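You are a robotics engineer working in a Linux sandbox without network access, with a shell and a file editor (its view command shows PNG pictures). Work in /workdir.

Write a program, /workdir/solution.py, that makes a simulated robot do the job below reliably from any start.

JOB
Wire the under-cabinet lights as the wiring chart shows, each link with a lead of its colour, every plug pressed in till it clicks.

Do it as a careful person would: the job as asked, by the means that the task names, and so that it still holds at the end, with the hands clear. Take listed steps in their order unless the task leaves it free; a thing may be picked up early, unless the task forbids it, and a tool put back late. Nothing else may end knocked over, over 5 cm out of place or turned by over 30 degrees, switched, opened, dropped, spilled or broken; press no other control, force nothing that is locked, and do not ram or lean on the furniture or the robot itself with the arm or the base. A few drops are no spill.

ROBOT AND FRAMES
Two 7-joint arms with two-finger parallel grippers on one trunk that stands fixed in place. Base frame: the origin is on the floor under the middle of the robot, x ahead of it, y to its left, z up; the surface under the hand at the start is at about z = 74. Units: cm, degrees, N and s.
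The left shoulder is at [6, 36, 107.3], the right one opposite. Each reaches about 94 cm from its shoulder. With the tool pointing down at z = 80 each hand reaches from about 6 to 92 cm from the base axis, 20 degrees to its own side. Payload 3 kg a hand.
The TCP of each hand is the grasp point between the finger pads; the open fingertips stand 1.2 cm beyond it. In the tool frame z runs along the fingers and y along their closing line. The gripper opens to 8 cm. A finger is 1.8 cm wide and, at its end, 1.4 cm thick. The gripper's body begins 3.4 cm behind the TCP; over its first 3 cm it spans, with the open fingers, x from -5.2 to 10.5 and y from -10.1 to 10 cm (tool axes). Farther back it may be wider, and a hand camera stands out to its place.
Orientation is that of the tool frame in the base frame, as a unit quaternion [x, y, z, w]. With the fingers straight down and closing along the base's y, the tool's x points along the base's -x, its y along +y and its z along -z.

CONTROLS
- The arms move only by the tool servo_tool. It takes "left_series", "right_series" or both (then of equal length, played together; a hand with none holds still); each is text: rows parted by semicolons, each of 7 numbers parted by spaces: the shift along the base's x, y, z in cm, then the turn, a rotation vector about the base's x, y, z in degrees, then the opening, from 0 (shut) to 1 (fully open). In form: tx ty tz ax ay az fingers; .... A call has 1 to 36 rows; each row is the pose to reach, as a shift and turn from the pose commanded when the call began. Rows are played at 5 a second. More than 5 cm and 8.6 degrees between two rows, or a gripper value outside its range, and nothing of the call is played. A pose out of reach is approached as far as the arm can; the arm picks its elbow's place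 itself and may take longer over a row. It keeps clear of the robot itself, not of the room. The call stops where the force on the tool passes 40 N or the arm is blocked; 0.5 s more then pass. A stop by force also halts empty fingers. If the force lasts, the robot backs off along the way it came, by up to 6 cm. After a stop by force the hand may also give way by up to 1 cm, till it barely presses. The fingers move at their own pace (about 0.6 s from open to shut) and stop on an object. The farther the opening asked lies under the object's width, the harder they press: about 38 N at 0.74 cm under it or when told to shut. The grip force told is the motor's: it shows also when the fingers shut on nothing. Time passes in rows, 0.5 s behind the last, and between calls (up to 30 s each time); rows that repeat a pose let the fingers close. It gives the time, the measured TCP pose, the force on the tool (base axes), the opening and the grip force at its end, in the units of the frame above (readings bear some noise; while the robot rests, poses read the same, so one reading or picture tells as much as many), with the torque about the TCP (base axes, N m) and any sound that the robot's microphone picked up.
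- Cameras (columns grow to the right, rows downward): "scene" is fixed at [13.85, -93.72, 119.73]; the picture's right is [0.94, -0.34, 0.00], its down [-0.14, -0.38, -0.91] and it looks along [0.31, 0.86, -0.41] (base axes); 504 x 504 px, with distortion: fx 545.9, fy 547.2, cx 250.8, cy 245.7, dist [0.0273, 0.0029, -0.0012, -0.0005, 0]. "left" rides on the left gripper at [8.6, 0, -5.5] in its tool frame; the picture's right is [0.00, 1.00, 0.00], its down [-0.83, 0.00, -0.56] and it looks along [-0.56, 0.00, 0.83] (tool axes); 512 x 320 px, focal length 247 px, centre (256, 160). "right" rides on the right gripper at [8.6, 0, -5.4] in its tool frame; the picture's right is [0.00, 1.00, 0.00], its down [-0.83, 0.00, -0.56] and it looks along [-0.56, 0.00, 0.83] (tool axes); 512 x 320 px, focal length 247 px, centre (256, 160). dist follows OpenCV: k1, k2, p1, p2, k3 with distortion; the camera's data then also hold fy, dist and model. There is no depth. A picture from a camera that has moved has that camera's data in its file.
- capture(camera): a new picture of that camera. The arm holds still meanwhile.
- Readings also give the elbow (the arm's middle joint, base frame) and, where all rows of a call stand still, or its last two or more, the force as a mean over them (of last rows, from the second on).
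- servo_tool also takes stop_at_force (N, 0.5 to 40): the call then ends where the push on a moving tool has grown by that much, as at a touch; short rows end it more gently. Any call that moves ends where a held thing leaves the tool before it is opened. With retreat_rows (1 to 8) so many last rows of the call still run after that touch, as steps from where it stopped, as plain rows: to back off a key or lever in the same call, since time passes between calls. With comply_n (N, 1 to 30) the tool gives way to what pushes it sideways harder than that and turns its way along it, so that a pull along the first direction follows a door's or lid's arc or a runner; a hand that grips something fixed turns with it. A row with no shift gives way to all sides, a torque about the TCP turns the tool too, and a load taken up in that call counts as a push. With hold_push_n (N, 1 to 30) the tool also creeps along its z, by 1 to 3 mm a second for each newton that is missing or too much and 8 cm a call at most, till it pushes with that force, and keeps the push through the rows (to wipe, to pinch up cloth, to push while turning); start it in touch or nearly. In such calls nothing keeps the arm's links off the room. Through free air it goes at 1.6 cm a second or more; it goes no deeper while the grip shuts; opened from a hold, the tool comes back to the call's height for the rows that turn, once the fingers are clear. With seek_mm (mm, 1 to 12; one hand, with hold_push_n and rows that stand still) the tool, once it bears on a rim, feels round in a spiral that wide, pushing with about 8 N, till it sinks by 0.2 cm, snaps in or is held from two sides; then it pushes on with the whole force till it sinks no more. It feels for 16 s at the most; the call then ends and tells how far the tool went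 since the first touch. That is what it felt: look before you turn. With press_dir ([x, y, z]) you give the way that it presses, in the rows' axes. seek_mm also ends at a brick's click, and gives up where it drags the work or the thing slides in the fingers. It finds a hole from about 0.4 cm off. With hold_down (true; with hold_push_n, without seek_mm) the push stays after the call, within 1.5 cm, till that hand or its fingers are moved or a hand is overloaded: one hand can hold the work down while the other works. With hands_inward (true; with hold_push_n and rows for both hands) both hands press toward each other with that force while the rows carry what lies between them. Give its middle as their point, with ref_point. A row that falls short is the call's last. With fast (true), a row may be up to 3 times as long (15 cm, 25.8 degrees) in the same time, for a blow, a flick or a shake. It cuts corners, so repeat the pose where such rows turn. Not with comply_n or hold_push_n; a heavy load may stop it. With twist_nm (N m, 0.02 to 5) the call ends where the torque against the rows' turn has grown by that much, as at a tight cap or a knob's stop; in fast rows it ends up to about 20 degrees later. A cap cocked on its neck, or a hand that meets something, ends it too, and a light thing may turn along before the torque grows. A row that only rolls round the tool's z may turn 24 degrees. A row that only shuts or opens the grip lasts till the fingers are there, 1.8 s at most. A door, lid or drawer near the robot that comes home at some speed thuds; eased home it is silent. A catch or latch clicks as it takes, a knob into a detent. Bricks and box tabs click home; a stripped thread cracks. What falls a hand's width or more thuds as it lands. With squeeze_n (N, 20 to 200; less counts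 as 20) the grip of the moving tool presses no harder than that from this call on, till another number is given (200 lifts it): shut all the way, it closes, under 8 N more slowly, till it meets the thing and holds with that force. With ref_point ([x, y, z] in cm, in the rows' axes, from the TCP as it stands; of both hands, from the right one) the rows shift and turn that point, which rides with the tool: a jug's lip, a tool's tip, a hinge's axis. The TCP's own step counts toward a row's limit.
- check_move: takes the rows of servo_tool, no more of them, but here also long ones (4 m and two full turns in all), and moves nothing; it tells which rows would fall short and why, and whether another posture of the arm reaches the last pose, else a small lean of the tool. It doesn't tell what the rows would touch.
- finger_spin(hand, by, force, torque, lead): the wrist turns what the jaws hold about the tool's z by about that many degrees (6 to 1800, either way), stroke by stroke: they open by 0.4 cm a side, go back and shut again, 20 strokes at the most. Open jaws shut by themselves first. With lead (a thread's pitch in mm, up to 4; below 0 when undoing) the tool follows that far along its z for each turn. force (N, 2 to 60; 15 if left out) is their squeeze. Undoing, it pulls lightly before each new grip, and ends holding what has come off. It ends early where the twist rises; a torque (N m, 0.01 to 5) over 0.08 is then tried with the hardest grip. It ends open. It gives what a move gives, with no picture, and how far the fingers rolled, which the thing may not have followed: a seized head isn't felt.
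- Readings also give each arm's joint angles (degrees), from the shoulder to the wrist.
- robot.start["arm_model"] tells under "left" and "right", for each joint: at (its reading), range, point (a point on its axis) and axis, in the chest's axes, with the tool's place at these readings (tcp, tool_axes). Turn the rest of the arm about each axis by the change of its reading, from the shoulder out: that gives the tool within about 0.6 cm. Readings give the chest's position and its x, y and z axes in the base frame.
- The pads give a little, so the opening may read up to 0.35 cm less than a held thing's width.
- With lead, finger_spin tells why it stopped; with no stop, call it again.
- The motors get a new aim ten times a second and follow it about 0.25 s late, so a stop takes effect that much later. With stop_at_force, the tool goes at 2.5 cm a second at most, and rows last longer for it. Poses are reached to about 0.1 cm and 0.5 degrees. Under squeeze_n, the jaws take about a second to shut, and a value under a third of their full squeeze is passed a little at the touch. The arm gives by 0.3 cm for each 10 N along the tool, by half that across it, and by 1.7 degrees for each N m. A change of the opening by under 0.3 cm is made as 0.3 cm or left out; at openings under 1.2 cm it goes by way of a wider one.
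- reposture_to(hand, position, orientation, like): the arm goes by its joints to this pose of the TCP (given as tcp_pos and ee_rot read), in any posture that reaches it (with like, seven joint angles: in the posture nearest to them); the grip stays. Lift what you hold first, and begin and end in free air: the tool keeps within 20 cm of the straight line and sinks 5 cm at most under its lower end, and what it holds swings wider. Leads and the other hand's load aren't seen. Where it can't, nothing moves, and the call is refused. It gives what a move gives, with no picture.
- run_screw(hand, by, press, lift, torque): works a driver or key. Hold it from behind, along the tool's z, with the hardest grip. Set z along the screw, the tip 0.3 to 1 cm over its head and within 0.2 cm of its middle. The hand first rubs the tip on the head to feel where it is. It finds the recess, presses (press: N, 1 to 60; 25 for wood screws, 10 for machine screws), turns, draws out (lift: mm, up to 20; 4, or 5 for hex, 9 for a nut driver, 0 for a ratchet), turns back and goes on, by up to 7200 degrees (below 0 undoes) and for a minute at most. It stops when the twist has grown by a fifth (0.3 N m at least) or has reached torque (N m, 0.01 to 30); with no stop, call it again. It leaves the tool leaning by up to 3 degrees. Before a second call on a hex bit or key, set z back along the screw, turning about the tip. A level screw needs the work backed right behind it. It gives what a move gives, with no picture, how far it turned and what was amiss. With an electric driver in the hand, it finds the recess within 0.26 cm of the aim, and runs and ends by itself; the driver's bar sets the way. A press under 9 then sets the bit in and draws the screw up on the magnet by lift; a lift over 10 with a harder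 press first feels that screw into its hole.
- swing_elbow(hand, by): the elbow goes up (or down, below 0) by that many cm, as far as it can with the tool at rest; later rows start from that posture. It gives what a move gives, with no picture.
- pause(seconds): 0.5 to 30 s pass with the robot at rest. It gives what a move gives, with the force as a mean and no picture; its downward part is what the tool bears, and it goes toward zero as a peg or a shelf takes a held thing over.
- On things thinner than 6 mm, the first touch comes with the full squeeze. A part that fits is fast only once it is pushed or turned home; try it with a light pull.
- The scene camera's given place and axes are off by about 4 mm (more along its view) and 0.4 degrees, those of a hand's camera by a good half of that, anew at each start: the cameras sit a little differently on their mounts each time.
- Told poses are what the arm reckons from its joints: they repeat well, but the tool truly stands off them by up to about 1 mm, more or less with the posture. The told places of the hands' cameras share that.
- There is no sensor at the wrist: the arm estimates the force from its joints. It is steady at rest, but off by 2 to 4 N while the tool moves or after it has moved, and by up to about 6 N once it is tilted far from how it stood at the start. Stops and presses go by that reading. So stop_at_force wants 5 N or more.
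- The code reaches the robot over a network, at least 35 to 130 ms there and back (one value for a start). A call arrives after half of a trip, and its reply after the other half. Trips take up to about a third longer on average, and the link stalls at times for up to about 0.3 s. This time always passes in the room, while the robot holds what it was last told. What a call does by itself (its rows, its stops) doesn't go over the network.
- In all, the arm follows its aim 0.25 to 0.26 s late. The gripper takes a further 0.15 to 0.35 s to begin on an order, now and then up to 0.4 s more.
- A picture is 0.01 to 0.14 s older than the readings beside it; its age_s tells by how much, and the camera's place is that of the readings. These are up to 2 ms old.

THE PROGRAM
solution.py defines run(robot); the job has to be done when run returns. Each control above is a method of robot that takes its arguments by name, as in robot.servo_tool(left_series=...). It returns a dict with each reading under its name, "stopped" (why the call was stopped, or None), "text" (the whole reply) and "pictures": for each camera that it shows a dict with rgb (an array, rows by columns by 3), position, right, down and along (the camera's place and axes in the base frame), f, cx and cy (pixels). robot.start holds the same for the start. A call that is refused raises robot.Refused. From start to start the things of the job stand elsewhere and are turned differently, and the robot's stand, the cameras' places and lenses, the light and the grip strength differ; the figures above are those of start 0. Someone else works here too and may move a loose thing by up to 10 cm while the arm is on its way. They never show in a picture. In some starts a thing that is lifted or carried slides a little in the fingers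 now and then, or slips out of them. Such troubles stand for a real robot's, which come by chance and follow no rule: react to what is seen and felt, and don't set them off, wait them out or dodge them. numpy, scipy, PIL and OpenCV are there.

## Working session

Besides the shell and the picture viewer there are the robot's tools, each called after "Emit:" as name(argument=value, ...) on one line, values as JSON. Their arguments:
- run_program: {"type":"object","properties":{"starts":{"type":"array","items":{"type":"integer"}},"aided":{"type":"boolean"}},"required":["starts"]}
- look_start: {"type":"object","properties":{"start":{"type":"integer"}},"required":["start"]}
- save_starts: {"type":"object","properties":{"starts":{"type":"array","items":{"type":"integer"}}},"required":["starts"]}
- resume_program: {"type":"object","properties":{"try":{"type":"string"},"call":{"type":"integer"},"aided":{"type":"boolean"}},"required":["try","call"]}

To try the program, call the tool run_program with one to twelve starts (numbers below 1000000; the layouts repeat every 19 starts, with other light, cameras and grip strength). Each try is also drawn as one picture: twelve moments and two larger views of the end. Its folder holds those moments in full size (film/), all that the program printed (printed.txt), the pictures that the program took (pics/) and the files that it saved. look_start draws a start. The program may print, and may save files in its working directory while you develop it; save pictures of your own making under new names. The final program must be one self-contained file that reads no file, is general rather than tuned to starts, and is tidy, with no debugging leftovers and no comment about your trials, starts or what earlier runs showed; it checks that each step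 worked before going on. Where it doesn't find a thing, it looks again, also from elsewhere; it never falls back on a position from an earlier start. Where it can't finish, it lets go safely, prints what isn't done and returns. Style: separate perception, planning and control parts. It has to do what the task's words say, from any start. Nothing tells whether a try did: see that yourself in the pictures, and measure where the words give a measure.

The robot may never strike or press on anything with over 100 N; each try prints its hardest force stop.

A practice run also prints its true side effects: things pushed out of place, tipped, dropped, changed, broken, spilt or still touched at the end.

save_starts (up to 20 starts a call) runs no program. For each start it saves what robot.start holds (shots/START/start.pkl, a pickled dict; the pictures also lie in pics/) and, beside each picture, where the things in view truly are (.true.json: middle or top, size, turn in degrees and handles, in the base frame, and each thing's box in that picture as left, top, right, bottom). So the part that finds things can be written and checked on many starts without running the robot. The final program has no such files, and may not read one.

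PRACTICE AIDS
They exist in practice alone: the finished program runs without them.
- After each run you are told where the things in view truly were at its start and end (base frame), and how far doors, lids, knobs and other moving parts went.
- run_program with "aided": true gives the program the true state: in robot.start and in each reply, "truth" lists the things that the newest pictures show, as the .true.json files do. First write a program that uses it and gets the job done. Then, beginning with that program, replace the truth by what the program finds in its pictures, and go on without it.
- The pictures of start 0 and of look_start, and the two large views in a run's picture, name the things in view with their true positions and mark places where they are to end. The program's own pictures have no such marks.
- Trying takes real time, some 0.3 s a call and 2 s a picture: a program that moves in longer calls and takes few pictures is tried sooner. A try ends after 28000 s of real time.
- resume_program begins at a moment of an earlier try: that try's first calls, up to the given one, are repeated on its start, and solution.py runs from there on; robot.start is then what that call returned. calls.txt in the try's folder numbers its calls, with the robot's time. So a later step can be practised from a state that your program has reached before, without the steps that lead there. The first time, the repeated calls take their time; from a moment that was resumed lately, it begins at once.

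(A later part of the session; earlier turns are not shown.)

```bash
cd /workdir && cat dev/p4_job.py dev/build.py dev/rec.py dev/hook.py dev/load.py dev/vv.py
```

```text
# ======================================================================================================
# The job
# ======================================================================================================

def note(*words):
    pass


class Wiring:
    """Finds the board and the leads, and plugs one lead after the other in."""

    def __init__(self, robot):
        self.rig = Rig(robot)
        self.planner = Planner(self.rig.arms())
        self.board = None
        self.loose = []         # plugs last seen lying on the table
        self.seated = {}        # socket -> plug
        self.parked = set()

    # ------------------------------------------------------------------------------------ getting about

    def obstacles(self, without=None, cords=()):
        plugs = [plug for plug in self.loose if without is None or np.linalg.norm(plug.centre - without.centre) > 1.2]
        arches = [cord_between(self.seated[a], self.seated[b]) for _, a, b in LINKS if {a, b} <= set(self.seated)]
        return Obstacles(self.board, plugs + list(self.seated.values()), arches + list(cords))

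    def rise(self, hand):
        """Up to where the arm may swing freely."""
        pose = self.rig.pose(hand)
        if pose[2, 3] < GATE_Z - 3:
            self.rig.follow(hand, [shifted(pose, max(0.0, CARRY_Z - pose[2, 3]) * UP), gate_over(pose)])
        if self.rig.pose(hand)[2, 3] < CARRY_Z - 1:
            raise Setback(f"the {hand} hand cannot rise")

    def park(self, hand):
        if hand not in self.parked:
            self.rise(hand)
            place = make_pose([32.0, 62.0 * SIDE[hand], GATE_Z + 6], turn("z", 45 * SIDE[hand]) @ DOWN)
            self.rig.reposture(hand, place, [-45.0, -25.0, 0.0, 140.0, 0.0, 60.0, 0.0])
            self.parked.add(hand)

    def enter(self, hand, gate, joints):
        """Bring a hand to a gate in a posture, with the other one out of its way."""
        self.park(HANDS[1 - HANDS.index(hand)])
        self.rise(hand)
        self.parked.discard(hand)
        self.rig.reposture(hand, gate, joints)

    def look(self, hand, poses):
        """Pictures from those of the viewpoints that are in reach."""
        obstacles = self.obstacles()
        poses = [pose for pose in poses if obstacles.clearance(pose[None], FULL_WIDTH)[0] > 1.5]
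        self.rig.opening[hand] = FULL_WIDTH
        views = []
        while poses:
            for count in range(len(poses), 0, -1):
                entry = self.planner.tour(hand, poses[:count], obstacles)
                if entry:
                    self.enter(hand, *entry)
                    for pose in poses[:count]:
                        if self.rig.follow(hand, [pose]) is None:
                            views.append(self.rig.view(hand))
                    break
            poses = poses[count:]
        return views

    # ------------------------------------------------------------------------------------ finding things

    def locate_board(self):
        self.park("left")
        views = []
        for y in (0.0, -22.0, 22.0):
            self.rise("right")
            self.rig.go("right", [make_pose([42.0, y, GATE_Z], turn("y", -10) @ DOWN)])
            views.append(self.rig.view("right"))
            self.board = find_board(views)
            if self.board:
                break
        else:
            raise Setback("the board is not to be seen")
        at, views = self.board.point, []
        for hand, middle, end in (("right", -14.0, -27.0), ("left", 4.0, 15.0)):
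            side = SIDE[hand]
            views += self.look(hand, [viewpoint(at((7, middle, 4)), -35 * side, 60, 22),
                                      viewpoint(at((8, middle + 4 * side, 4)), 0, 80, 23),
                                      viewpoint(at((7, end, 4)), 35 * side, 62, 21)] + self.table_viewpoints(hand))
        self.board, holes = refine_board(self.board, views, self.rig.mounts)
        note("board", self.board.place, len(holes), sorted(set(holes)), self.rig.mounts)
        if len(set(holes)) < 5:
            raise Setback("the sockets are not where the board's shape puts them")
        return views

    def table_viewpoints(self, hand):
        return [viewpoint(self.board.point((-13, y * SIDE[hand], 0)), 0, 76, 34) for y in (33, 11)]

    def find_loose(self, views):
        middle = self.board.place
        low, high = (middle[0] - 36, middle[1] - 52, 0), (middle[0] - 0.5, middle[1] + 52, 0)
        self.loose = [plug for colour in COLOURS for plug in find_plugs(views, self.board, colour, low, high, True)
                      if plug.score > 0.66]
        note("loose", [(p.colour, p.centre[:2].round(1).tolist(), round(p.score, 2)) for p in self.loose])

    def partner(self, plug):
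        """The other plug of a lying lead: the one that lies most nearly beside this one."""
        def oddness(other):
            gap = other.centre - plug.centre
            return abs(np.linalg.norm(gap) - 4.5) + abs(gap @ plug.axis) + 4 * np.linalg.norm(other.axis - plug.axis)
        others = [other for other in self.loose if other.colour == plug.colour and other is not plug]
        best = min(others, key=oddness, default=None)
        return best if best is not None and oddness(best) < 6 else None

    def find_tethered(self, hand, colour, socket):
        """The free plug of the lead whose other plug sits in this socket."""
        seated = self.seated[socket]
        target = self.board.socket(socket) + self.board.pose[:3, :3] @ [-6.0, 0.0, -2.5]
        views = self.look(hand, [viewpoint(target, azimuth, elevation, distance) for azimuth, elevation, distance in
                                 ((-50, 52, 23), (0, 45, 22), (50, 52, 23), (0, 80, 26))])
        low, high = target - [12, 15, 1.6], target + [12, 15, 7]
        plugs = [plug for plug in find_plugs(views, self.board, colour, low, high, False)
                 if all(np.linalg.norm(plug.centre - known.centre) > 1.5 for known in self.loose + list(self.seated.values()))]
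        note("tethered", [(to_inner(self.board.pose, [p.centre])[0].round(1) - SOCKETS[socket], p.axis.round(2), round(p.score, 2)) for p in plugs])
        if not plugs:
            raise Setback(f"the free {colour} plug is not to be seen")
        return plugs[0], views

    # ------------------------------------------------------------------------------------ handling a plug

    def fetch(self, transfers, plug, views):
        """Grasp a plug in the first way that the arm can follow, and bring it over its socket."""
        rig = self.rig
        for transfer in transfers[:6]:
            hand = transfer.hand
            rig.opening[hand] = FULL_WIDTH
            self.enter(hand, transfer.gate, transfer.joints)
            if rig.in_reach(hand, [transfer.hover, transfer.frame @ transfer.grip, *transfer.carry]):
                break
        else:
            raise Setback(f"no way is found to bring the {plug.colour} plug to its socket")
        note("transfer", hand, round(transfer.cost, 2), "slant", round(np.degrees(np.arctan2(-transfer.grip[0, 2], transfer.grip[2, 2]))),
             "offset", transfer.grip[0, 3], "grasp z", transfer.hover[:3, 2].round(2), "end z", transfer.carry[-1][:3, 2].round(2))
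        rig.go(hand, [transfer.hover])
        views = views + [rig.view(hand)]
        seen = refine_plug(views, self.board, plug, plug.lying)
        note("hover", seen.centre - plug.centre, seen.axis - plug.axis, seen.score, plug_scores(views[-1:], self.board, plug.colour, seen.centre, seen.axis))
        note_truth(seen)
        if seen.score < 0.55:
            raise Setback(f"the {plug.colour} plug is no longer where it was")
        closing = unit(transfer.frame[:3, 1] - seen.axis * (transfer.frame[:3, 1] @ seen.axis))
        frame = make_pose(seen.at(0), np.c_[np.cross(closing, seen.axis), closing, seen.axis])
        grasp = frame @ transfer.grip
        rig.opening[hand] = APPROACH_WIDTH
        rig.go(hand, [backed_off(frame, grasp, 6.0), backed_off(frame, grasp, 2.5)], step=2.0)
        dev_view(rig, hand)
        rig.follow(hand, [grasp], step=0.5, stop_at_force=8)
        dev_view(rig, hand)
        rig.set_fingers(hand, 0.0)
        dev_view(rig, hand)
        if not 1.0 < rig.width(hand) < 1.75:
            raise Setback(f"the fingers missed the {plug.colour} plug")
        rig.go(hand, [shifted(rig.pose(hand), 2.0 * UP), *transfer.carry[1:]], step=2.5)
        dev_view(rig, hand)
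        return transfer

    def press_home(self, hand, grip):
        """Feel for the socket under the held plug and press the plug in till it clicks."""
        rig, since = self.rig, len(self.rig.sounds)
        over = rig.pose(hand)
        outward = (over @ np.linalg.inv(grip))[:3, 0]
        for offset in (0.0, 0.6, -0.6):
            rig.go(hand, [shifted(over, offset * outward)], step=1.0)
            rig.stay(hand, 3, hold_push_n=25, seek_mm=6, press_dir=[0, 0, -1])
            note("seek", offset, (rig.pose(hand)[:3, 3] - over[:3, 3]).round(2), "radial", round((rig.pose(hand)[:3, 3] - over[:3, 3]) @ outward, 2), rig.heard("snap", since))
            if rig.heard("snap", since):
                return
            tip = (rig.pose(hand) @ np.linalg.inv(grip))[:3, 3]
            if over[2, 3] - rig.pose(hand)[2, 3] > LIFT_OVER_SOCKET + 0.3:
                pose = rig.pose(hand)
                rows = []
                for angle in (4, 8, 12, 16, 12, 8, 4, 0, -4, -8, -12, -16):
                    rotation = turn(pose[:3, 1], angle)
                    rows.append(make_pose(tip + rotation @ (pose[:3, 3] - tip), rotation @ pose[:3, :3]))
                rig.follow(hand, rows, angle=2.0, hold_push_n=20, press_dir=[0, 0, -1])
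                note("wiggle", rig.heard("snap", since))
                if rig.heard("snap", since):
                    return
            rig.go(hand, [shifted(rig.pose(hand), 1.5 * UP), over], step=1.0)
        raise Setback("the plug does not go home")

    def let_go(self, hand, grip):
        rig = self.rig
        rig.set_fingers(hand, RELEASE_WIDTH)
        pose = rig.pose(hand)
        frame = pose @ np.linalg.inv(grip)
        rig.follow(hand, [backed_off(frame, pose, 2.0), backed_off(frame, pose, 6.0)], step=1.5, stop_at_force=12)

    def plug_in(self, transfers, plug, views, socket):
        transfer = self.fetch(transfers, plug, views)
        self.press_home(transfer.hand, transfer.grip)
        self.seated[socket] = self.board.seated_plug(plug.colour, socket)
        self.let_go(transfer.hand, transfer.grip)
        return transfer.hand

    # ------------------------------------------------------------------------------------ the links

    def wire(self, colour, first, second):
        note("=====", colour, first, second)
        options = []
        plugs = [plug for plug in self.loose if plug.colour == colour and self.partner(plug)]
        for plug in sorted(plugs, key=lambda plug: np.linalg.norm(plug.centre - self.board.socket(first)))[:2]:
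            obstacles = self.obstacles(without=plug)
            side = self.partner(plug).centre - plug.centre
            transfers = self.planner.transfers(plug, self.board.socket(first), obstacles, obstacles, side)
            if transfers:
                options.append((transfers[0].cost, plug, transfers))
        if not options:
            raise Setback(f"no {colour} lead can be taken")
        _, plug, transfers = min(options, key=lambda option: option[0])
        pair = (plug, self.partner(plug))
        self.loose = [other for other in self.loose if all(other is not one for one in pair)]
        hand = self.plug_in(transfers, plug, [], first)
        plug, views = self.find_tethered(hand, colour, first)
        note_truth(plug)
        cord = cord_between(self.seated[first], plug)[:-2]
        transfers = self.planner.transfers(plug, self.board.socket(second), self.obstacles(cords=[cord]), self.obstacles())
        self.plug_in(transfers, plug, views, second)

    def work(self):
        views = self.locate_board()
        self.find_loose(views)
        for link in LINKS:
            try:
                self.wire(*link)
            except Setback as setback:
                print(link, setback)
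                note("SETBACK", setback)
                for hand in HANDS:
                    if hand not in self.parked:
                        self.rig.set_fingers(hand, 3.0)
        for hand in HANDS:
            self.park(hand)


def run(robot):
    Wiring(robot).work()
import sys,glob
s=''.join(open(f).read() for f in sorted(glob.glob('/workdir/dev/p[0-9]_*.py')))
if 'final' not in sys.argv:
    s+='\n'+open('/workdir/dev/rec.py').read()+open('/workdir/dev/hook.py').read()
    for a in sys.argv[1:]: s+='\n'+(open(a).read() if a.endswith('.py') else a)+'\n'
open('/workdir/solution.py','w').write(s); compile(s,'solution.py','exec'); print(len(s.split('\n')),'lines')
# ---- development recorder (never part of the final program)
import pickle as _pk, time as _tm
class Rec:
    def __init__(s,robot):
        s._r=robot; s.start=robot.start; s.Refused=robot.Refused; s.log=[]; s.f=open('trace.txt','w'); s.t0=_tm.time(); s.truth=robot.start.get('truth'); s.n=0; s.st={k:v for k,v in robot.start.items() if k not in('pictures','text','arm_model')}
    def note(s,*a): print(*a,file=s.f,flush=True)
    def __getattr__(s,name):
        fn=getattr(s._r,name)
        def call(**kw):
            short={k:(('%d rows'%(v.count(';')+1)) if k.endswith('_series') else (np.round(v,1).tolist() if isinstance(v,list) else v)) for k,v in kw.items()}
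            try: o=fn(**kw)
            except s.Refused as e:
                s.note('  REFUSED',name,short,e); raise
            s.n+=1; s.st.update({k:v for k,v in o.items() if k not in('pictures','text','truth')})
            h=kw.get('hand') or kw.get('camera') or ('left' if 'left_series' in kw else 'right')
            if o.get('truth'): s.truth=o['truth']
            extra=[l for l in o['text'].split('\n') if l.startswith(('heard','the ')) or name=='check_move']
            if name=='check_move': s.note('  %d'%s.n,name,short,o['text'][:300].replace('\n',' | '))
            elif name=='capture': s.note('  %d'%s.n,name,h,'#%d'%len(s.log))
            else: s.note('  %d'%s.n,name,short,'t=%.0f/%.0f'%(o['time_s'],_tm.time()-s.t0),o.get(h+'_tcp_pos'),'w',o.get(h+'_gripper_width'),'F',o.get(h+'_contact_force'),'q',np.round(o.get(h+'_joint angles',[0])).astype(int).tolist(),'STOP '+o['stopped'] if o.get('stopped') else '',*extra)
            if name=='capture':
                p=dict(o['pictures'][kw['camera']]); 
                s.log.append((str(s.n),kw['camera'],p,dict(s.st,truth=o.get('truth'))))
            return o
        return call
    def save(s):
        for e in s.log:
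            if not isinstance(e[2]['rgb'],bytes): e[2]['rgb']=cv2.imencode('.png',np.asarray(e[2]['rgb']))[1].tobytes()
        _pk.dump(s.log,open('log.pkl','wb'))
_run=run
def run(robot):
    global note,note_truth,dev_view
    np.set_printoptions(precision=2,suppress=True,linewidth=250)
    rec=Rec(robot); note=rec.note
    def note_truth(p):
        T=[t for t in (rec.truth or []) if 'plug' in t['name']]
        if T:
            t=min(T,key=lambda t:np.linalg.norm(p.at(2.4)-t['centre']))
            note('truth',t['name'],t['centre'],'yaw',t.get('yaw'),'tilt',t.get('tilt'),'| err',p.at(2.4)-t['centre'],'mine az %.0f tilt %.0f'%(np.degrees(np.arctan2(p.axis[1],p.axis[0])),np.degrees(np.arccos(-p.axis[2]))))
    def dev_view(rig,h): rig.view(h)
    try: _run(rec)
    except Exception:
        import traceback; note(traceback.format_exc()); print(traceback.format_exc()[-600:])
    finally: rec.save()
import sys,glob,pickle,json,numpy as np,cv2,time
np.set_printoptions(precision=2,suppress=True,linewidth=200)
for f in sorted(glob.glob('/workdir/dev/p[0-9]_*.py')): exec(compile(open(f).read(),f,'exec'))
def oldview(e,mounts):
    tag,h,p,st=e
    T=make_pose(st[h+'_tcp_pos'],Rotation.from_quat(st[h+'_ee_rot']).as_matrix())
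    return View(p,h,T,st[h+'_gripper_width'],mounts[h])
def mont(ims, cols):
    h=max(i.shape[0] for i in ims); w=max(i.shape[1] for i in ims)
    M=np.zeros(((len(ims)+cols-1)//cols*h,cols*w,3),np.uint8)
    for k,i in enumerate(ims): M[(k//cols)*h:(k//cols)*h+i.shape[0],(k%cols)*w:(k%cols)*w+i.shape[1]]=i
    return M
def draw(v,plugs=(),board=None,txt='',sc=1,base=None):
    im=np.ascontiguousarray((v.rgb if base is None else base)[:,:,::-1]).copy()
    if sc!=1: im=cv2.resize(im,None,fx=sc,fy=sc,interpolation=cv2.INTER_CUBIC)
    P=lambda X: tuple(int(round(c)) for c in (v.project(X)[0]+.5)*sc-.5)
    if board is not None:
        for n in SOCKETS: cv2.circle(im,P(board.socket(n)),1,(0,255,0),-1)
    for p in plugs:
        cv2.line(im,P(p.at(0)),P(p.at(4.8)),(0,200,0),1); cv2.circle(im,P(p.at(0)),2,(255,0,255),-1)
        cv2.circle(im,P(p.at(1)),1,(0,255,255),-1);cv2.circle(im,P(p.at(3.6)),1,(0,255,255),-1)
    im=np.ascontiguousarray(im[::-1,::-1]); cv2.putText(im,txt,(5,im.shape[0]-8),0,0.5,(0,255,255),1); return im
def loadlog(run):
    L=pickle.load(open(f'/workdir/runs/{run}/log.pkl','rb'))
    for e in L:
        if isinstance(e[2]['rgb'],bytes): e[2]['rgb']=cv2.imdecode(np.frombuffer(e[2]['rgb'],'u1'),1)
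    return L
exec(open('/workdir/dev/load.py').read())
L=loadlog(sys.argv[1]); idx=[i for i in eval(sys.argv[2]) if i<len(L)]; sc=float(sys.argv[4]) if len(sys.argv)>4 else 1
ims=[]
for i in idx:
    im=L[i][2]['rgb'][:,:,::-1]
    im=np.ascontiguousarray(im if L[i][1]=='scene' else im[::-1,::-1]); im=cv2.resize(im,None,fx=sc,fy=sc,interpolation=cv2.INTER_AREA if sc<1 else cv2.INTER_CUBIC)
    cv2.putText(im,f'#{i} {L[i][1][0]} c{L[i][0]}',(4,im.shape[0]-6),0,0.5,(0,255,255),1); ims.append(im)
cv2.imwrite('/workdir/tmp/v.png',mont(ims,int(sys.argv[3]) if len(sys.argv)>3 else 4)); print(len(L))
```

View /workdir/start0/pics/000_scene.png

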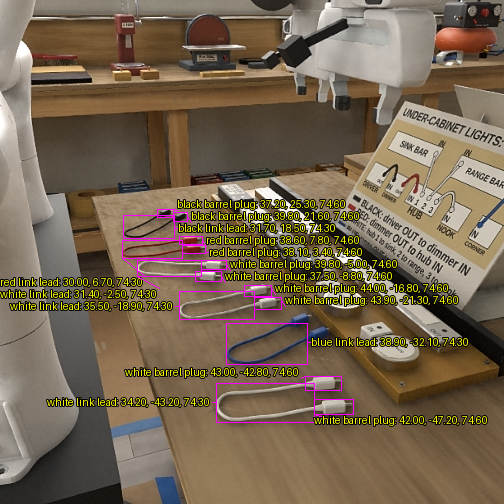

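```bash
cd /workdir && ls runs runs/009_start0 shots | head -80 && grep -v '^  [0-9]' runs/009_start0/trace.txt | cut -c1-260; cat tmp/t1.py
```

```text
runs:
002_start0
003_start0
004_start0
005_start0
006_start0
007_start0
007_start1
007_start2
007_start3
007_start4
007_start5
007_start6
007_start7
007_start8
007_start9
008_start0
009_start0

runs/009_start0:
calls.txt
film
film.png
log.pkl
pics
printed.txt
solution.py
trace.txt

shots:
0
1
10
11
12
13
14
15
16
17
18
2
3
4
5
6
7
8
9
board [49.99 -9.09 74.   -0.06] 25 ['corner IN', 'dimmer IN', 'dimmer OUT', 'nook IN', 'range IN', 'range OUT', 'sink IN'] {'left': array([ 0.1 ,  0.02, -0.04, -0.36,  0.05,  0.04]), 'right': array([ 0.02,  0.04,  0.09, -0.06,  0.08,  0.  ])}
loose [('white', [37.4, -8.9], 0.97), ('white', [42.1, -47.2], 0.97), ('white', [39.7, -5.1], 0.96), ('white', [43.0, -42.8], 0.96), ('white', [43.9, -21.3], 0.91), ('white', [44.0, -16.8], 0.89), ('white', [42.6, -42.8], 0.77), ('white', [43.0, -21.3], 0.76),
===== white hub 2 range IN
transfer left 2.26 slant -58 offset -0.93 grasp z [ 0.53 -0.   -0.85] end z [ 0.65  0.55 -0.53]
hover [ 0.12 -0.07  0.  ] [-0.   -0.01  0.  ] 0.873186848068098 (np.float64(0.873186848068098), np.float64(1.0))
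truth white barrel plug [44.0, -16.8, 74.6] yaw -91.0 tilt 90 | err [-0.01 -0.11  0.05] mine az -1 tilt 90
seek 0.0 [-0.12 -0.14 -2.03] radial -0.18 True
tethered [(array([-5.45,  5.42, -2.8 ]), array([-0.48, -0.46, -0.74]), 0.97)]
truth white barrel plug [48.5, -6.1, 75.7] yaw 98.0 tilt 48 | err [-0.04 -0.05 -0.06] mine az -136 tilt 42
transfer left 1.64 slant -42 offset -0.9 grasp z [ 0.18 -0.29 -0.94] end z [ 0.43  0.51 -0.74]
hover [ 0.03  0.01 -0.01] [-0.  0. -0.] 0.9334045583625514 (np.float64(0.7683563349149278), np.float64(1.0))
truth white barrel plug [48.5, -6.1, 75.7] yaw 98.0 tilt 48 | err [-0.01 -0.03 -0.07] mine az -136 tilt 42
SETBACK the left hand did not arrive: stopped in row 10 (left hand): the force on the tool passed its limit at 44 N (the readings are from after the stop); the commanded pose is now the measured one
===== white hub 1 sink IN
transfer left 2.26 slant 40 offset 0.93 grasp z [ 0.66 -0.39 -0.64] end z [ 0.41 -0.49 -0.77]
hover [0.18 0.03 0.  ] [0.01 0.01 0.  ] 0.9900312162123805 (np.float64(0.9900312162123805), np.float64(1.0))
truth white barrel plug [37.5, -8.8, 74.6] yaw -120.0 tilt 90 | err [ 0.03 -0.07  0.05] mine az -30 tilt 90
seek 0.0 [-0.02 -0.02 -2.07] radial 0.0 True
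tethered [(array([-6.25, -4.85, -2.9 ]), array([-0.47,  0.52, -0.71]), 0.99), (array([-2.45, -8.35,  0.9 ]), array([ 0.66, -0.54,  0.52]), 0.52)]
truth white barrel plug [47.7, -12.2, 75.6] yaw 75.0 tilt 50 | err [-0.08 -0.16  0.02] mine az 132 tilt 45
transfer left 1.6 slant -42 offset -0.9 grasp z [ 0.17  0.31 -0.94] end z [ 0.43 -0.51 -0.74]
hover [0.   0.03 0.09] [ 0. -0. -0.] 0.9471342563276002 (np.float64(0.7755464167884786), np.float64(1.0))
truth white barrel plug [47.7, -12.2, 75.6] yaw 75.0 tilt 50 | err [-0.08 -0.13  0.11] mine az 132 tilt 44
seek 0.0 [ 0.21 -0.38 -1.22] radial 0.43 False
seek 0.6 [ 0.11 -0.15 -1.56] radial 0.19 False
wiggle True
===== white hub 3 nook IN
transfer right 3.52 slant -58 offset -0.93 grasp z [ 0.52 -0.1  -0.85] end z [ 0.42  0.73 -0.53]
hover [-0.   -0.04  0.  ] [-0.   -0.02  0.  ] 0.9222890149650683 (np.float64(0.9222890149650683), np.float64(1.0))
truth white barrel plug [43.0, -42.8, 74.6] yaw -102.0 tilt 90 | err [-0.13 -0.06  0.05] mine az -12 tilt 90
seek 0.0 [-0.04 -0.02 -1.95] radial -0.03 True
tethered [(array([-8.25,  4.  , -2.9 ]), array([-0.55, -0.53, -0.64]), 0.94), (array([-1.65,  7.  ,  3.8 ]), array([-0.75, -0.35,  0.56]), 0.66)]
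truth white barrel plug [45.7, -11.8, 75.6] yaw 110.0 tilt 51 | err [-0.07  0.03 -0.08] mine az -136 tilt 50
transfer left 1.15 slant -50 offset -0.3 grasp z [ 0.13 -0.15 -0.98] end z [ 0.75  0.13 -0.64]
hover [ 0.02 -0.01  0.02] [ 0.01  0.01 -0.01] 0.9032762498378203 (np.float64(0.7683563349149278), np.float64(1.0))
truth white barrel plug [45.7, -11.8, 75.6] yaw 110.0 tilt 51 | err [-0.05  0.02 -0.06] mine az -136 tilt 49
seek 0.0 [-0.11  0.1  -1.48] radial -0.09 False
wiggle True
===== red dimmer OUT hub IN
transfer right 2.87 slant -58 offset -0.93 grasp z [ 0.53 -0.06 -0.85] end z [ 0.55 -0.65 -0.53]
hover [0.01 0.05 0.  ] [0. 0. 0.] 0.923154684344749 (np.float64(0.923154684344749), np.float64(1.0))
truth red barrel plug [38.1, 3.4, 74.6] yaw -97.0 tilt 90 | err [-0.24 -0.08  0.05] mine az -7 tilt 90
seek 0.0 [ 0.01  0.31 -1.83] radial -0.24 True
tethered [(array([-6.05, -5.58, -2.9 ]), array([-0.58,  0.39, -0.71]), 0.99)]
truth red barrel plug [47.8, -1.0, 75.6] yaw 74.0 tilt 50 | err [ 0.02 -0.05 -0.  ] mine az 146 tilt 45
transfer right 1.54 slant 50 offset 0.9 grasp z [ 0.17  0.12 -0.98] end z [ 0.72 -0.26 -0.64]
hover [-0.   -0.   -0.02] [ 0.   -0.   -0.01] 0.9889134593877609 (np.float64(0.984442432089282), np.float64(1.0))
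truth red barrel plug [47.8, -1.0, 75.6] yaw 74.0 tilt 50 | err [ 0.01 -0.05 -0.02] mine az 146 tilt 44
seek 0.0 [ 0.01 -0.01 -1.94] radial -0.01 True
===== black driver OUT dimmer IN
transfer right 2.16 slant 40 offset 0.93 grasp z [ 0.62  0.45 -0.64] end z [ 0.49  0.41 -0.77]
hover [0.15 0.22 0.  ] [-0.01  0.01  0.  ] 0.9900312162123805 (np.float64(0.9900312162123805), np.float64(1.0))
truth black barrel plug [37.2, 25.3, 74.6] yaw -54.0 tilt 90 | err [-0.05 -0.03  0.05] mine az 36 tilt 90
seek 0.0 [-0.01  0.15 -2.02] radial -0.1 True
tethered [(array([-6.45,  4.96, -3.4 ]), array([-0.55, -0.49, -0.67]), 0.89), (array([  6.35, -12.84,  -2.7 ]), array([ 0.69, -0.43, -0.58]), 0.52)]
truth black barrel plug [47.6, 23.4, 75.6] yaw 100.0 tilt 50 | err [-0.15 -0.02 -0.14] mine az -138 tilt 48
transfer right 2.19 slant -42 offset -0.9 grasp z [ 0.1  -0.36 -0.93] end z [ 0.63 -0.23 -0.74]
hover [0.04 0.01 0.02] [ 0.04 -0.01 -0.02] 0.8823562027520117 (np.float64(0.8828103301073519), np.float64(1.0))
truth black barrel plug [47.6, 23.4, 75.6] yaw 100.0 tilt 50 | err [-0.11 -0.01 -0.12] mine az -136 tilt 46
seek 0.0 [ 0.44 -0.15 -1.3 ] radial 0.46 False
seek 0.6 [ 0.49  0.05 -1.4 ] radial 0.44 False
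wiggle True
===== blue corner IN range OUT
transfer left 2.22 slant 46 offset 0.93 grasp z [ 0.68  0.16 -0.72] end z [ 0.62 -0.36 -0.69]
hover [0.09 0.08 0.  ] [ 0.02 -0.12  0.  ] 0.9900312162123805 (np.float64(0.9900312162123805), np.float64(1.0))
truth white barrel plug [54.0, -24.2, 79.3] yaw 102.0 tilt 3 | err [-6.52 -8.2  -4.65] mine az 6 tilt 90
seek 0.0 [-0.1  -0.04 -1.97] radial 0.07 True
  REFUSED reposture_to {'hand': 'left', 'position': [44.5, -34.2, 106.0], 'orientation': [0.4, 0.9, -0.0, 0.0], 'like': [60.4, 60.5, 3.8, 26.6, -4.2, 89.0, 12.1]} it found no way there; nothing moved
SETBACK reposture_to was refused: it found no way there; nothing moved
exec(open('/workdir/dev/load.py').read())
ims=[]
for s in range(10):
    L=pickle.load(open(f'runs/007_start{s}/log.pkl','rb'))
    mounts={h:np.zeros(6) for h in HANDS}
    V=[oldview(e,mounts) for e in L]
    t=time.time(); b0=find_board([V[4]]); t1=time.time()
    b,ag=refine_board(b0,V,mounts); t2=time.time()
    print(s,b0.place,b.place,len(ag),mounts['left'],mounts['right'],'%.1f %.1f'%(t1-t,t2-t1))
    T={}
    for f in glob.glob(f'shots/{s}/pics/*.true.json'):
        for t in json.load(open(f))['things']:
            if 'plug' in t['name']: T[tuple(t['centre'])]=t
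    al=[]
    t=time.time()
    for c in COLOURS:
        P=find_plugs([V[i] for i in (0,1,2,3,5)],b,c,(20,-55,74),(b.place[0],55,76),True); al+=P
        o=''
        for p in P:
            m=min(T,key=lambda k:np.linalg.norm(p.at(2.4)-k)); e=(p.at(2.4)-m)[:2]
            o+=' | %.2f'%p.score+(' %s %.0f'%(e,(np.degrees(np.arctan2(p.axis[1],p.axis[0]))-T[m]['yaw']-90+180)%360-180) if np.linalg.norm(e)<2 else ' ?%s'%p.centre[:2].round())
        print('   ',c,o)
    print('   t',time.time()-t)
    if s<6: ims+=[draw(V[0],al,b,str(s)),draw(V[1],al,b)]
cv2.imwrite('tmp/v.png',mont(ims,4))
```

View /workdir/runs/009_start0/film.png

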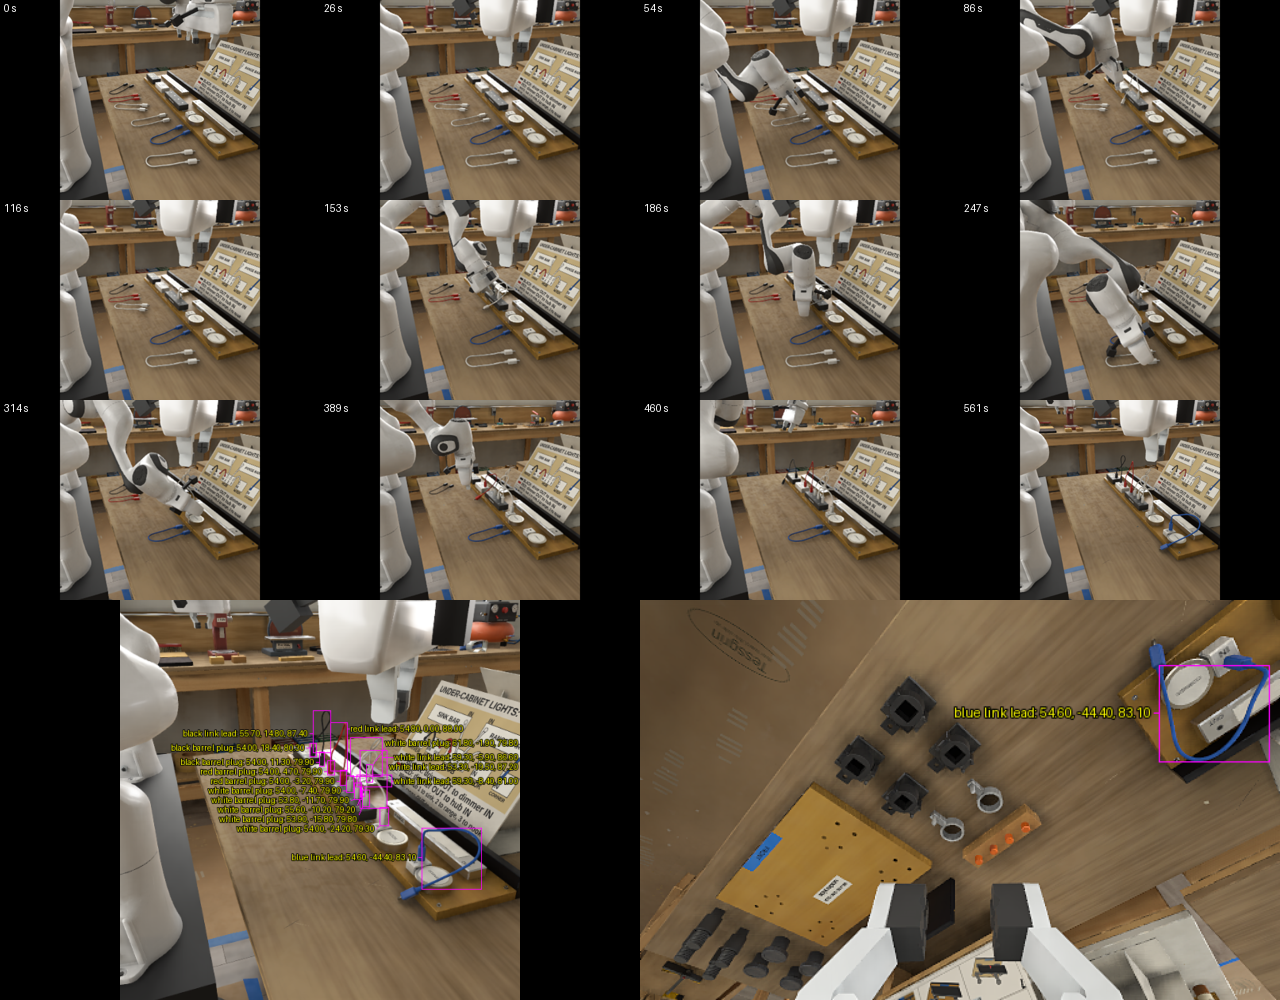

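```bash
cd /workdir && cat runs/009_start0/printed.txt | head -40; sed -n 1,140p runs/009_start0/trace.txt | cut -c1-220
```

```text
('white', 'hub 2', 'range IN') the left hand did not arrive: stopped in row 10 (left hand): the force on the tool passed its limit at 44 N (the readings are from after the stop); the commanded pose is now the measured one
('blue', 'corner IN', 'range OUT') reposture_to was refused: it found no way there; nothing moved
  1 servo_tool {'left_series': '4 rows'} t=1/1 [58.0, 12.71, 105.93] w 8.01 F [-0.3, 0.3, -1.1] q [19, 4, 5, 115, 0, 61, 24] 
  2 reposture_to {'hand': 'left', 'position': [32.0, 62.0, 112.0], 'orientation': [-0.4, 0.9, 0.0, 0.0], 'like': [-45.0, -25.0, 0.0, 140.0, 0.0, 60.0, 0.0]} t=4/3 [31.97, 62.01, 111.99] w 8.01 F [0.3, -0.4, -0.5] q [-46,
  3 servo_tool {'right_series': '9 rows'} t=6/5 [41.97, 0.02, 106.01] w 8.01 F [0.4, -1.9, -1.5] q [15, -11, 31, 133, -3, 50, 48] 
  4 capture right #0
  5 reposture_to {'hand': 'right', 'position': [53.9, -24.4, 106.0], 'orientation': [-0.3, 1.0, -0.0, -0.0], 'like': [-52.7, -15.3, 63.5, 126.7, 13.2, 64.5, -31.7]} t=9/8 [53.88, -24.44, 106.02] w 8.01 F [0.6, 0.1, -0.1]
  6 servo_tool {'right_series': '4 rows'} t=11/9 [53.92, -24.32, 90.97] w 8.01 F [0.5, -0.8, 0.2] q [-46, 14, 59, 135, -20, 43, -6] 
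  7 capture right #1
  8 servo_tool {'right_series': '6 rows'} t=13/11 [58.87, -26.83, 92.26] w 8.01 F [-0.1, 0.8, 1.2] q [-33, 31, 46, 108, -17, 76, 22] 
  9 capture right #2
  10 servo_tool {'right_series': '6 rows'} t=14/13 [54.59, -34.78, 90.17] w 8.01 F [0.7, -0.4, -0.4] q [-46, 10, 46, 137, -6, 41, 39] 
  11 capture right #3
  12 servo_tool {'right_series': '6 rows'} t=16/14 [34.24, -41.74, 98.94] w 8.01 F [0.3, 1.1, -0.5] q [-43, -34, 34, 157, 12, 72, -23] 
  13 capture right #4
  14 servo_tool {'right_series': '6 rows'} t=18/16 [34.16, -19.77, 98.89] w 8.01 F [-0.4, -0.7, 0.2] q [-27, -34, 51, 150, 31, 77, 0] 
  15 capture right #5
  16 servo_tool {'right_series': '5 rows'} t=20/18 [44.08, -19.88, 106.02] w 8.01 F [-0.8, 1.0, -0.9] q [-38, -19, 54, 129, 19, 84, 6] 
  17 reposture_to {'hand': 'right', 'position': [32.0, -62.0, 112.0], 'orientation': [0.4, 0.9, 0.0, 0.0], 'like': [-45.0, -25.0, 0.0, 140.0, 0.0, 60.0, 0.0]} t=23/20 [32.05, -61.91, 111.97] w 8.01 F [-0.7, 0.0, -0.3] q 
  18 reposture_to {'hand': 'left', 'position': [53.9, -3.2, 106.0], 'orientation': [0.3, 1.0, 0.0, -0.0], 'like': [-78.9, -49.0, 95.6, 96.1, 47.7, 85.4, -24.7]} t=26/22 [53.89, -3.17, 105.97] w 8.01 F [-0.1, 0.0, 0.8] q 
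  19 servo_tool {'left_series': '4 rows'} t=28/24 [53.96, -3.16, 91.07] w 8.01 F [-0.4, 0.0, 0.0] q [-82, -56, 108, 104, 56, 71, -29] 
  20 capture left #6
  21 servo_tool {'left_series': '6 rows'} t=29/25 [58.73, -0.88, 92.18] w 8.01 F [0.6, -0.7, 0.8] q [-107, -61, 114, 79, 58, 99, 5] 
  22 capture left #7
  23 servo_tool {'left_series': '6 rows'} t=31/27 [54.77, 5.17, 90.23] w 8.01 F [-0.3, -0.2, 0.5] q [-82, -59, 101, 114, 67, 74, 26] 
  24 capture left #8
  25 servo_tool {'left_series': '8 rows'} t=34/29 [34.17, 24.19, 98.85] w 8.01 F [0.4, -0.5, 0.2] q [-47, -53, 62, 151, 42, 89, -19] 
  26 capture left #9
  27 servo_tool {'left_series': '6 rows'} t=36/31 [34.17, 2.19, 98.93] w 8.01 F [-0.3, 0.8, 1.0] q [-47, -52, 80, 130, 55, 93, 6] 
  28 capture left #10
board [49.99 -9.09 74.   -0.06] 25 ['corner IN', 'dimmer IN', 'dimmer OUT', 'nook IN', 'range IN', 'range OUT', 'sink IN'] {'left': array([ 0.1 ,  0.02, -0.04, -0.36,  0.05,  0.04]), 'right': array([ 0.02,  0.04,  0.09, 
loose [('white', [37.4, -8.9], 0.97), ('white', [42.1, -47.2], 0.97), ('white', [39.7, -5.1], 0.96), ('white', [43.0, -42.8], 0.96), ('white', [43.9, -21.3], 0.91), ('white', [44.0, -16.8], 0.89), ('white', [42.6, -42.8]
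===== white hub 2 range IN
  29 servo_tool {'left_series': '5 rows'} t=48/50 [43.98, 2.18, 106.03] w 8.01 F [-0.3, -0.7, 0.4] q [-67, -46, 85, 110, 48, 100, 6] 
  30 reposture_to {'hand': 'left', 'position': [44.0, -16.8, 106.0], 'orientation': [0.0, 1.0, -0.0, 0.3], 'like': [-52.4, -36.9, 102.7, 112.8, 14.0, 39.8, 49.5]} t=50/52 [43.94, -16.83, 106.02] w 8.01 F [-0.2, 2.0, 1.0]
  31 check_move {'left_series': '13 rows'} every row is in reach
transfer left 2.26 slant -58 offset -0.93 grasp z [ 0.53 -0.   -0.85] end z [ 0.65  0.55 -0.53]
  32 servo_tool {'left_series': '6 rows'} t=52/53 [40.75, -16.77, 84.18] w 8.01 F [-1.5, 1.3, 1.2] q [-64, -52, 126, 118, 28, 19, 52] 
  33 capture left #11
hover [ 0.12 -0.07  0.  ] [-0.   -0.01  0.  ] 0.873186848068098 (np.float64(0.873186848068098), np.float64(1.0))
truth white barrel plug [44.0, -16.8, 74.6] yaw -91.0 tilt 90 | err [-0.01 -0.11  0.05] mine az -1 tilt 90
  34 servo_tool {'left_series': '4 rows'} t=54/55 [42.56, -16.88, 77.98] w 2.77 F [-0.9, 1.0, 1.9] q [-72, -58, 134, 114, 29, 14, 52] 
  35 capture left #12
  36 servo_tool {'left_series': '6 rows', 'stop_at_force': 8} t=56/57 [43.31, -16.93, 75.6] w 2.77 F [-1.4, 0.8, 1.9] q [-75, -61, 136, 111, 29, 12, 52] 
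  37 capture left #13
  38 servo_tool {'left_series': '4 rows'} t=57/59 [43.31, -16.91, 75.58] w 1.23 F [-1.4, 1.2, 1.7] q [-76, -61, 136, 111, 29, 12, 51] 
  39 capture left #14
  40 servo_tool {'left_series': '32 rows'} t=64/77 [46.93, -12.44, 96.06] w 1.23 F [0.0, -0.8, 1.0] q [-74, -43, 129, 102, -27, 62, -58] 
  41 servo_tool {'left_series': '11 rows'} t=67/85 [53.23, -12.14, 82.46] w 1.23 F [-0.5, -0.2, 1.7] q [-87, -62, 136, 90, -22, 54, -62] 
  42 capture left #15
  43 servo_tool {'left_series': '1 rows'} t=68/87 [53.2, -12.15, 82.47] w 1.23 F [-0.2, -0.4, 1.5] q [-87, -61, 136, 90, -22, 54, -62] 
  44 servo_tool {'left_series': '3 rows', 'hold_push_n': 25, 'seek_mm': 6, 'press_dir': [0, 0, -1]} t=73/99 [53.11, -12.28, 80.43] w 1.23 F [-0.1, 0.2, 2.5] q [-88, -65, 136, 88, -21, 56, -61] STOP stopped in row 3 (left
seek 0.0 [-0.12 -0.14 -2.03] radial -0.18 True
  45 servo_tool {'left_series': '4 rows'} t=75/101 [53.11, -12.28, 80.43] w 2.13 F [-0.4, 0.1, 2.1] q [-88, -65, 136, 88, -21, 56, -61] 
  46 servo_tool {'left_series': '5 rows', 'stop_at_force': 12} t=78/103 [48.7, -16.03, 81.96] w 2.13 F [-0.1, 2.1, 0.2] q [-84, -64, 136, 85, -20, 62, -61] 
  47 servo_tool {'left_series': '7 rows'} t=80/104 [48.73, -16.07, 106.01] w 8.01 F [-0.2, 0.8, 0.9] q [-77, -44, 127, 86, -26, 75, -74] 
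  48 reposture_to {'hand': 'left', 'position': [44.5, -7.6, 106.0], 'orientation': [0.4, 0.9, -0.0, 0.0], 'like': [-55.2, -47.7, 86.4, 112.1, 51.4, 74.6, -34.7]} t=82/106 [44.5, -7.6, 106.0] w 8.01 F [-0.5, -0.3, -0.4] q
  49 servo_tool {'left_series': '5 rows'} t=84/107 [44.49, -7.6, 89.11] w 8.01 F [-1.0, 0.6, 0.1] q [-64, -52, 107, 118, 63, 57, -40] 
  50 capture left #16
  51 servo_tool {'left_series': '7 rows'} t=86/109 [41.78, -11.63, 87.87] w 8.01 F [-0.7, -0.2, 0.9] q [-56, -64, 105, 117, 68, 56, 16] 
  52 capture left #17
  53 servo_tool {'left_series': '7 rows'} t=88/111 [44.48, -15.62, 89.12] w 8.01 F [-0.6, 0.1, 0.5] q [-67, -68, 103, 100, 66, 73, 69] 
  54 capture left #18
  55 servo_tool {'left_series': '8 rows'} t=90/113 [48.93, -11.62, 93.11] w 8.01 F [-0.3, -0.2, 0.2] q [-93, -57, 115, 83, 60, 97, 16] 
  56 capture left #19
tethered [(array([-5.45,  5.42, -2.8 ]), array([-0.48, -0.46, -0.74]), 0.97)]
truth white barrel plug [48.5, -6.1, 75.7] yaw 98.0 tilt 48 | err [-0.04 -0.05 -0.06] mine az -136 tilt 42
  57 servo_tool {'left_series': '4 rows'} t=96/122 [49.01, -11.62, 105.96] w 8.01 F [0.0, -0.3, -0.4] q [-94, -50, 110, 74, 55, 108, 22] 
  58 reposture_to {'hand': 'left', 'position': [44.0, -4.9, 106.0], 'orientation': [1.0, 0.2, 0.1, 0.2], 'like': [1.5, -7.6, 44.7, 132.8, 16.0, 33.9, -123.7]} t=100/125 [44.02, -4.95, 105.94] w 8.01 F [-0.2, 0.8, 1.2] q 
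  59 check_move {'left_series': '9 rows'} every row is in reach
transfer left 1.64 slant -42 offset -0.9 grasp z [ 0.18 -0.29 -0.94] end z [ 0.43  0.51 -0.74]
  60 servo_tool {'left_series': '6 rows'} t=102/127 [43.11, -4.85, 84.18] w 8.01 F [-1.2, 0.7, 1.7] q [24, 23, 18, 137, -29, 2, -90] 
  61 capture left #20
hover [ 0.03  0.01 -0.01] [-0.  0. -0.] 0.9334045583625514 (np.float64(0.7683563349149278), np.float64(1.0))
truth white barrel plug [48.5, -6.1, 75.7] yaw 98.0 tilt 48 | err [-0.01 -0.03 -0.07] mine az -136 tilt 42
  62 servo_tool {'left_series': '4 rows'} t=104/130 [46.75, -5.67, 78.75] w 2.77 F [-1.1, 1.4, 1.0] q [28, 34, 11, 129, -32, -1, -90] 
  63 capture left #21
  64 servo_tool {'left_series': '5 rows', 'stop_at_force': 8} t=106/134 [48.08, -5.85, 76.67] w 2.77 F [-0.8, 0.9, 0.9] q [28, 38, 11, 125, -32, -1, -91] 
  65 capture left #22
  66 servo_tool {'left_series': '4 rows'} t=108/138 [48.1, -5.83, 76.81] w 1.23 F [0.2, 1.4, 3.0] q [28, 38, 11, 125, -32, -1, -91] 
  67 capture left #23
  68 servo_tool {'left_series': '14 rows'} t=110/147 [54.95, -11.14, 84.9] w 0.0 F [1.3, 0.5, 1.7] q [46, 38, 1, 98, -34, 45, -72] STOP stopped in row 10 (left hand): the force on the tool passed its limit at 44 N (the r
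SETBACK the left hand did not arrive: stopped in row 10 (left hand): the force on the tool passed its limit at 44 N (the readings are from after the stop); the commanded pose is now the measured one
  69 servo_tool {'left_series': '4 rows'} t=112/151 [54.89, -11.07, 84.84] w 3.0 F [-0.6, 2.1, -0.1] q [46, 38, 1, 98, -34, 45, -71] 
===== white hub 1 sink IN
  70 servo_tool {'left_series': '6 rows'} t=116/161 [54.81, -11.01, 105.95] w 3.0 F [-0.5, 0.5, 0.2] q [44, 22, 6, 93, -27, 65, -82] 
  71 reposture_to {'hand': 'left', 'position': [32.0, 62.0, 112.0], 'orientation': [-0.4, 0.9, 0.0, 0.0], 'like': [-45.0, -25.0, 0.0, 140.0, 0.0, 60.0, 0.0]} t=120/164 [31.96, 62.03, 112.0] w 3.0 F [0.4, 0.5, -0.4] q [-4
  72 reposture_to {'hand': 'right', 'position': [44.0, -6.6, 106.0], 'orientation': [0.9, -0.2, 0.4, 0.1], 'like': [-28.1, -49.7, 75.2, 144.4, -1.3, 37.5, -102.0]} t=123/167 [43.95, -6.62, 106.04] w 8.01 F [-1.1, -1.7, 2
  73 check_move {'right_series': '13 rows'} right hand would fall short: row 10, 11, 12, 13 (row 10: joint 7 at its end (1 is at the shoulder); short by 0.1 cm and 15.0 degrees; another posture of the arm reaches the las
  74 reposture_to {'hand': 'right', 'position': [32.0, -62.0, 112.0], 'orientation': [0.4, 0.9, 0.0, 0.0], 'like': [-45.0, -25.0, 0.0, 140.0, 0.0, 60.0, 0.0]} t=126/170 [31.96, -62.07, 111.97] w 8.01 F [-0.6, -0.2, -0.2]
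  75 reposture_to {'hand': 'left', 'position': [44.0, -6.6, 106.0], 'orientation': [0.9, -0.2, 0.4, 0.1], 'like': [-4.1, -5.8, 45.7, 134.9, -89.9, 5.5, -80.0]} t=129/173 [43.98, -6.65, 105.94] w 3.0 F [-0.9, 2.0, 1.1] q 
  76 check_move {'left_series': '13 rows'} every row is in reach
transfer left 2.26 slant 40 offset 0.93 grasp z [ 0.66 -0.39 -0.64] end z [ 0.41 -0.49 -0.77]
  77 servo_tool {'left_series': '7 rows'} t=132/174 [33.4, -6.53, 83.81] w 8.01 F [-0.7, 1.2, 1.1] q [8, 25, 50, 143, -133, 44, -37] 
  78 capture left #24
hover [0.18 0.03 0.  ] [0.01 0.01 0.  ] 0.9900312162123805 (np.float64(0.9900312162123805), np.float64(1.0))
truth white barrel plug [37.5, -8.8, 74.6] yaw -120.0 tilt 90 | err [ 0.03 -0.07  0.05] mine az -30 tilt 90
  79 servo_tool {'left_series': '4 rows'} t=133/176 [36.09, -8.0, 77.78] w 2.77 F [-1.3, 1.3, 2.1] q [12, 39, 44, 136, -140, 50, -38] 
  80 capture left #25
  81 servo_tool {'left_series': '5 rows', 'stop_at_force': 8} t=135/178 [36.94, -8.47, 75.62] w 2.77 F [-1.1, 2.0, 2.7] q [13, 43, 41, 133, -142, 51, -38] 
  82 capture left #26
  83 servo_tool {'left_series': '4 rows'} t=137/181 [36.94, -8.47, 75.62] w 1.23 F [-1.1, 2.1, 2.7] q [13, 43, 41, 133, -142, 51, -38] 
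  84 capture left #27
  85 servo_tool {'left_series': '30 rows'} t=143/195 [45.98, -7.04, 96.01] w 1.23 F [-1.3, 1.1, 1.0] q [-20, 24, 59, 129, -104, 10, 61] 
  86 servo_tool {'left_series': '13 rows'} t=146/203 [53.23, -6.68, 82.47] w 1.23 F [-1.9, 1.4, 1.0] q [-13, 53, 50, 113, -125, 16, 82] 
  87 capture left #28
  88 servo_tool {'left_series': '1 rows'} t=147/205 [53.21, -6.68, 82.48] w 1.23 F [-1.8, 1.3, 0.9] q [-13, 53, 50, 113, -125, 16, 82] 
  89 servo_tool {'left_series': '3 rows', 'hold_push_n': 25, 'seek_mm': 6, 'press_dir': [0, 0, -1]} t=153/218 [53.21, -6.7, 80.4] w 1.23 F [0.2, 1.0, 2.1] q [-14, 58, 51, 112, -133, 19, 86] STOP stopped in row 3 (left ha
seek 0.0 [-0.02 -0.02 -2.07] radial 0.0 True
  90 servo_tool {'left_series': '4 rows'} t=154/220 [53.21, -6.71, 80.4] w 2.13 F [0.0, 1.2, 1.3] q [-14, 58, 51, 112, -133, 19, 86] 
  91 servo_tool {'left_series': '5 rows', 'stop_at_force': 12} t=157/222 [49.67, -2.51, 82.74] w 2.13 F [-1.0, 0.1, 0.6] q [-23, 52, 56, 123, -137, 20, 91] 
  92 servo_tool {'left_series': '7 rows'} t=160/223 [49.71, -2.53, 106.01] w 7.95 F [-1.0, 0.5, 1.3] q [-56, 22, 92, 136, -62, 9, 37] 
  93 reposture_to {'hand': 'left', 'position': [44.5, -3.5, 106.0], 'orientation': [0.4, 0.9, -0.0, 0.0], 'like': [-50.8, -44.3, 82.3, 118.7, 48.4, 71.6, -37.2]} t=163/226 [44.52, -3.5, 106.02] w 7.95 F [-0.2, 0.0, -0.2]
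  94 servo_tool {'left_series': '5 rows'} t=164/227 [44.53, -3.31, 89.08] w 7.95 F [-0.8, -1.0, -0.3] q [-64, -46, 107, 126, 61, 52, -44] 
  95 capture left #29
  96 servo_tool {'left_series': '7 rows'} t=166/229 [41.74, -7.58, 87.8] w 7.95 F [-0.3, 2.2, 1.0] q [-54, -59, 105, 124, 66, 51, 13] 
  97 capture left #30
  98 servo_tool {'left_series': '7 rows'} t=168/231 [44.46, -11.38, 89.23] w 7.95 F [-0.2, 0.0, -0.3] q [-64, -65, 103, 108, 65, 69, 65] 
  99 capture left #31
  100 servo_tool {'left_series': '8 rows'} t=170/233 [48.98, -7.41, 93.07] w 7.95 F [-0.5, -1.2, 0.7] q [-91, -52, 114, 92, 56, 93, 12] 
  101 capture left #32
tethered [(array([-6.25, -4.85, -2.9 ]), array([-0.47,  0.52, -0.71]), 0.99), (array([-2.45, -8.35,  0.9 ]), array([ 0.66, -0.54,  0.52]), 0.52)]
truth white barrel plug [47.7, -12.2, 75.6] yaw 75.0 tilt 50 | err [-0.08 -0.16  0.02] mine az 132 tilt 45
  102 servo_tool {'left_series': '4 rows'} t=176/241 [48.99, -7.36, 105.97] w 7.95 F [0.8, -0.5, -0.1] q [-91, -45, 108, 84, 50, 105, 17] 
  103 reposture_to {'hand': 'left', 'position': [44.0, -13.5, 106.0], 'orientation': [1.0, -0.2, 0.1, -0.2], 'like': [10.9, 32.9, 60.3, 90.9, -43.5, 88.8, -127.7]} t=180/245 [44.02, -13.57, 105.96] w 7.95 F [0.2, 0.5, 0.
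  104 check_move {'left_series': '9 rows'} every row is in reach
transfer left 1.6 slant -42 offset -0.9 grasp z [ 0.17  0.31 -0.94] end z [ 0.43 -0.51 -0.74]
  105 servo_tool {'left_series': '6 rows'} t=182/247 [42.48, -13.48, 84.26] w 7.95 F [-0.9, 1.0, 0.5] q [18, 47, 48, 100, -56, 70, -115] 
  106 capture left #33
hover [0.   0.03 0.09] [ 0. -0. -0.] 0.9471342563276002 (np.float64(0.7755464167884786), np.float64(1.0))
truth white barrel plug [47.7, -12.2, 75.6] yaw 75.0 tilt 50 | err [-0.08 -0.13  0.11] mine az 132 tilt 44
  107 servo_tool {'left_series': '4 rows'} t=185/251 [45.91, -12.84, 78.93] w 2.8 F [-0.8, 0.1, 0.7] q [19, 53, 43, 96, -60, 67, -116] 
  108 capture left #34
  109 servo_tool {'left_series': '6 rows', 'stop_at_force': 8} t=186/256 [47.24, -12.62, 76.76] w 2.8 F [-1.0, -0.4, 1.2] q [20, 56, 41, 94, -61, 66, -117] 
  110 capture left #35
  111 servo_tool {'left_series': '4 rows'} t=188/261 [47.24, -12.62, 76.75] w 1.23 F [-1.0, -0.4, 1.1] q [20, 56, 41, 94, -61, 66, -117] 
  112 capture left #36
  113 servo_tool {'left_series': '14 rows'} t=192/271 [61.33, -1.43, 81.9] w 1.23 F [-1.0, 0.3, 1.1] q [-15, 56, 43, 103, -121, 6, -108] 
  114 capture left #37
  115 servo_tool {'left_series': '1 rows'} t=192/274 [61.3, -1.43, 81.87] w 1.23 F [-0.9, -0.1, 1.0] q [-15, 56, 43, 104, -121, 6, -108] 
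  116 servo_tool {'left_series': '3 rows', 'hold_push_n': 25, 'seek_mm': 6, 'press_dir': [0, 0, -1]} t=209/323 [61.54, -1.81, 80.68] w 1.23 F [-1.5, 1.5, 3.7] q [-15, 59, 44, 102, -128, 8, -103] STOP stopped in row 3 (le
seek 0.0 [ 0.21 -0.38 -1.22] radial 0.43 False
```

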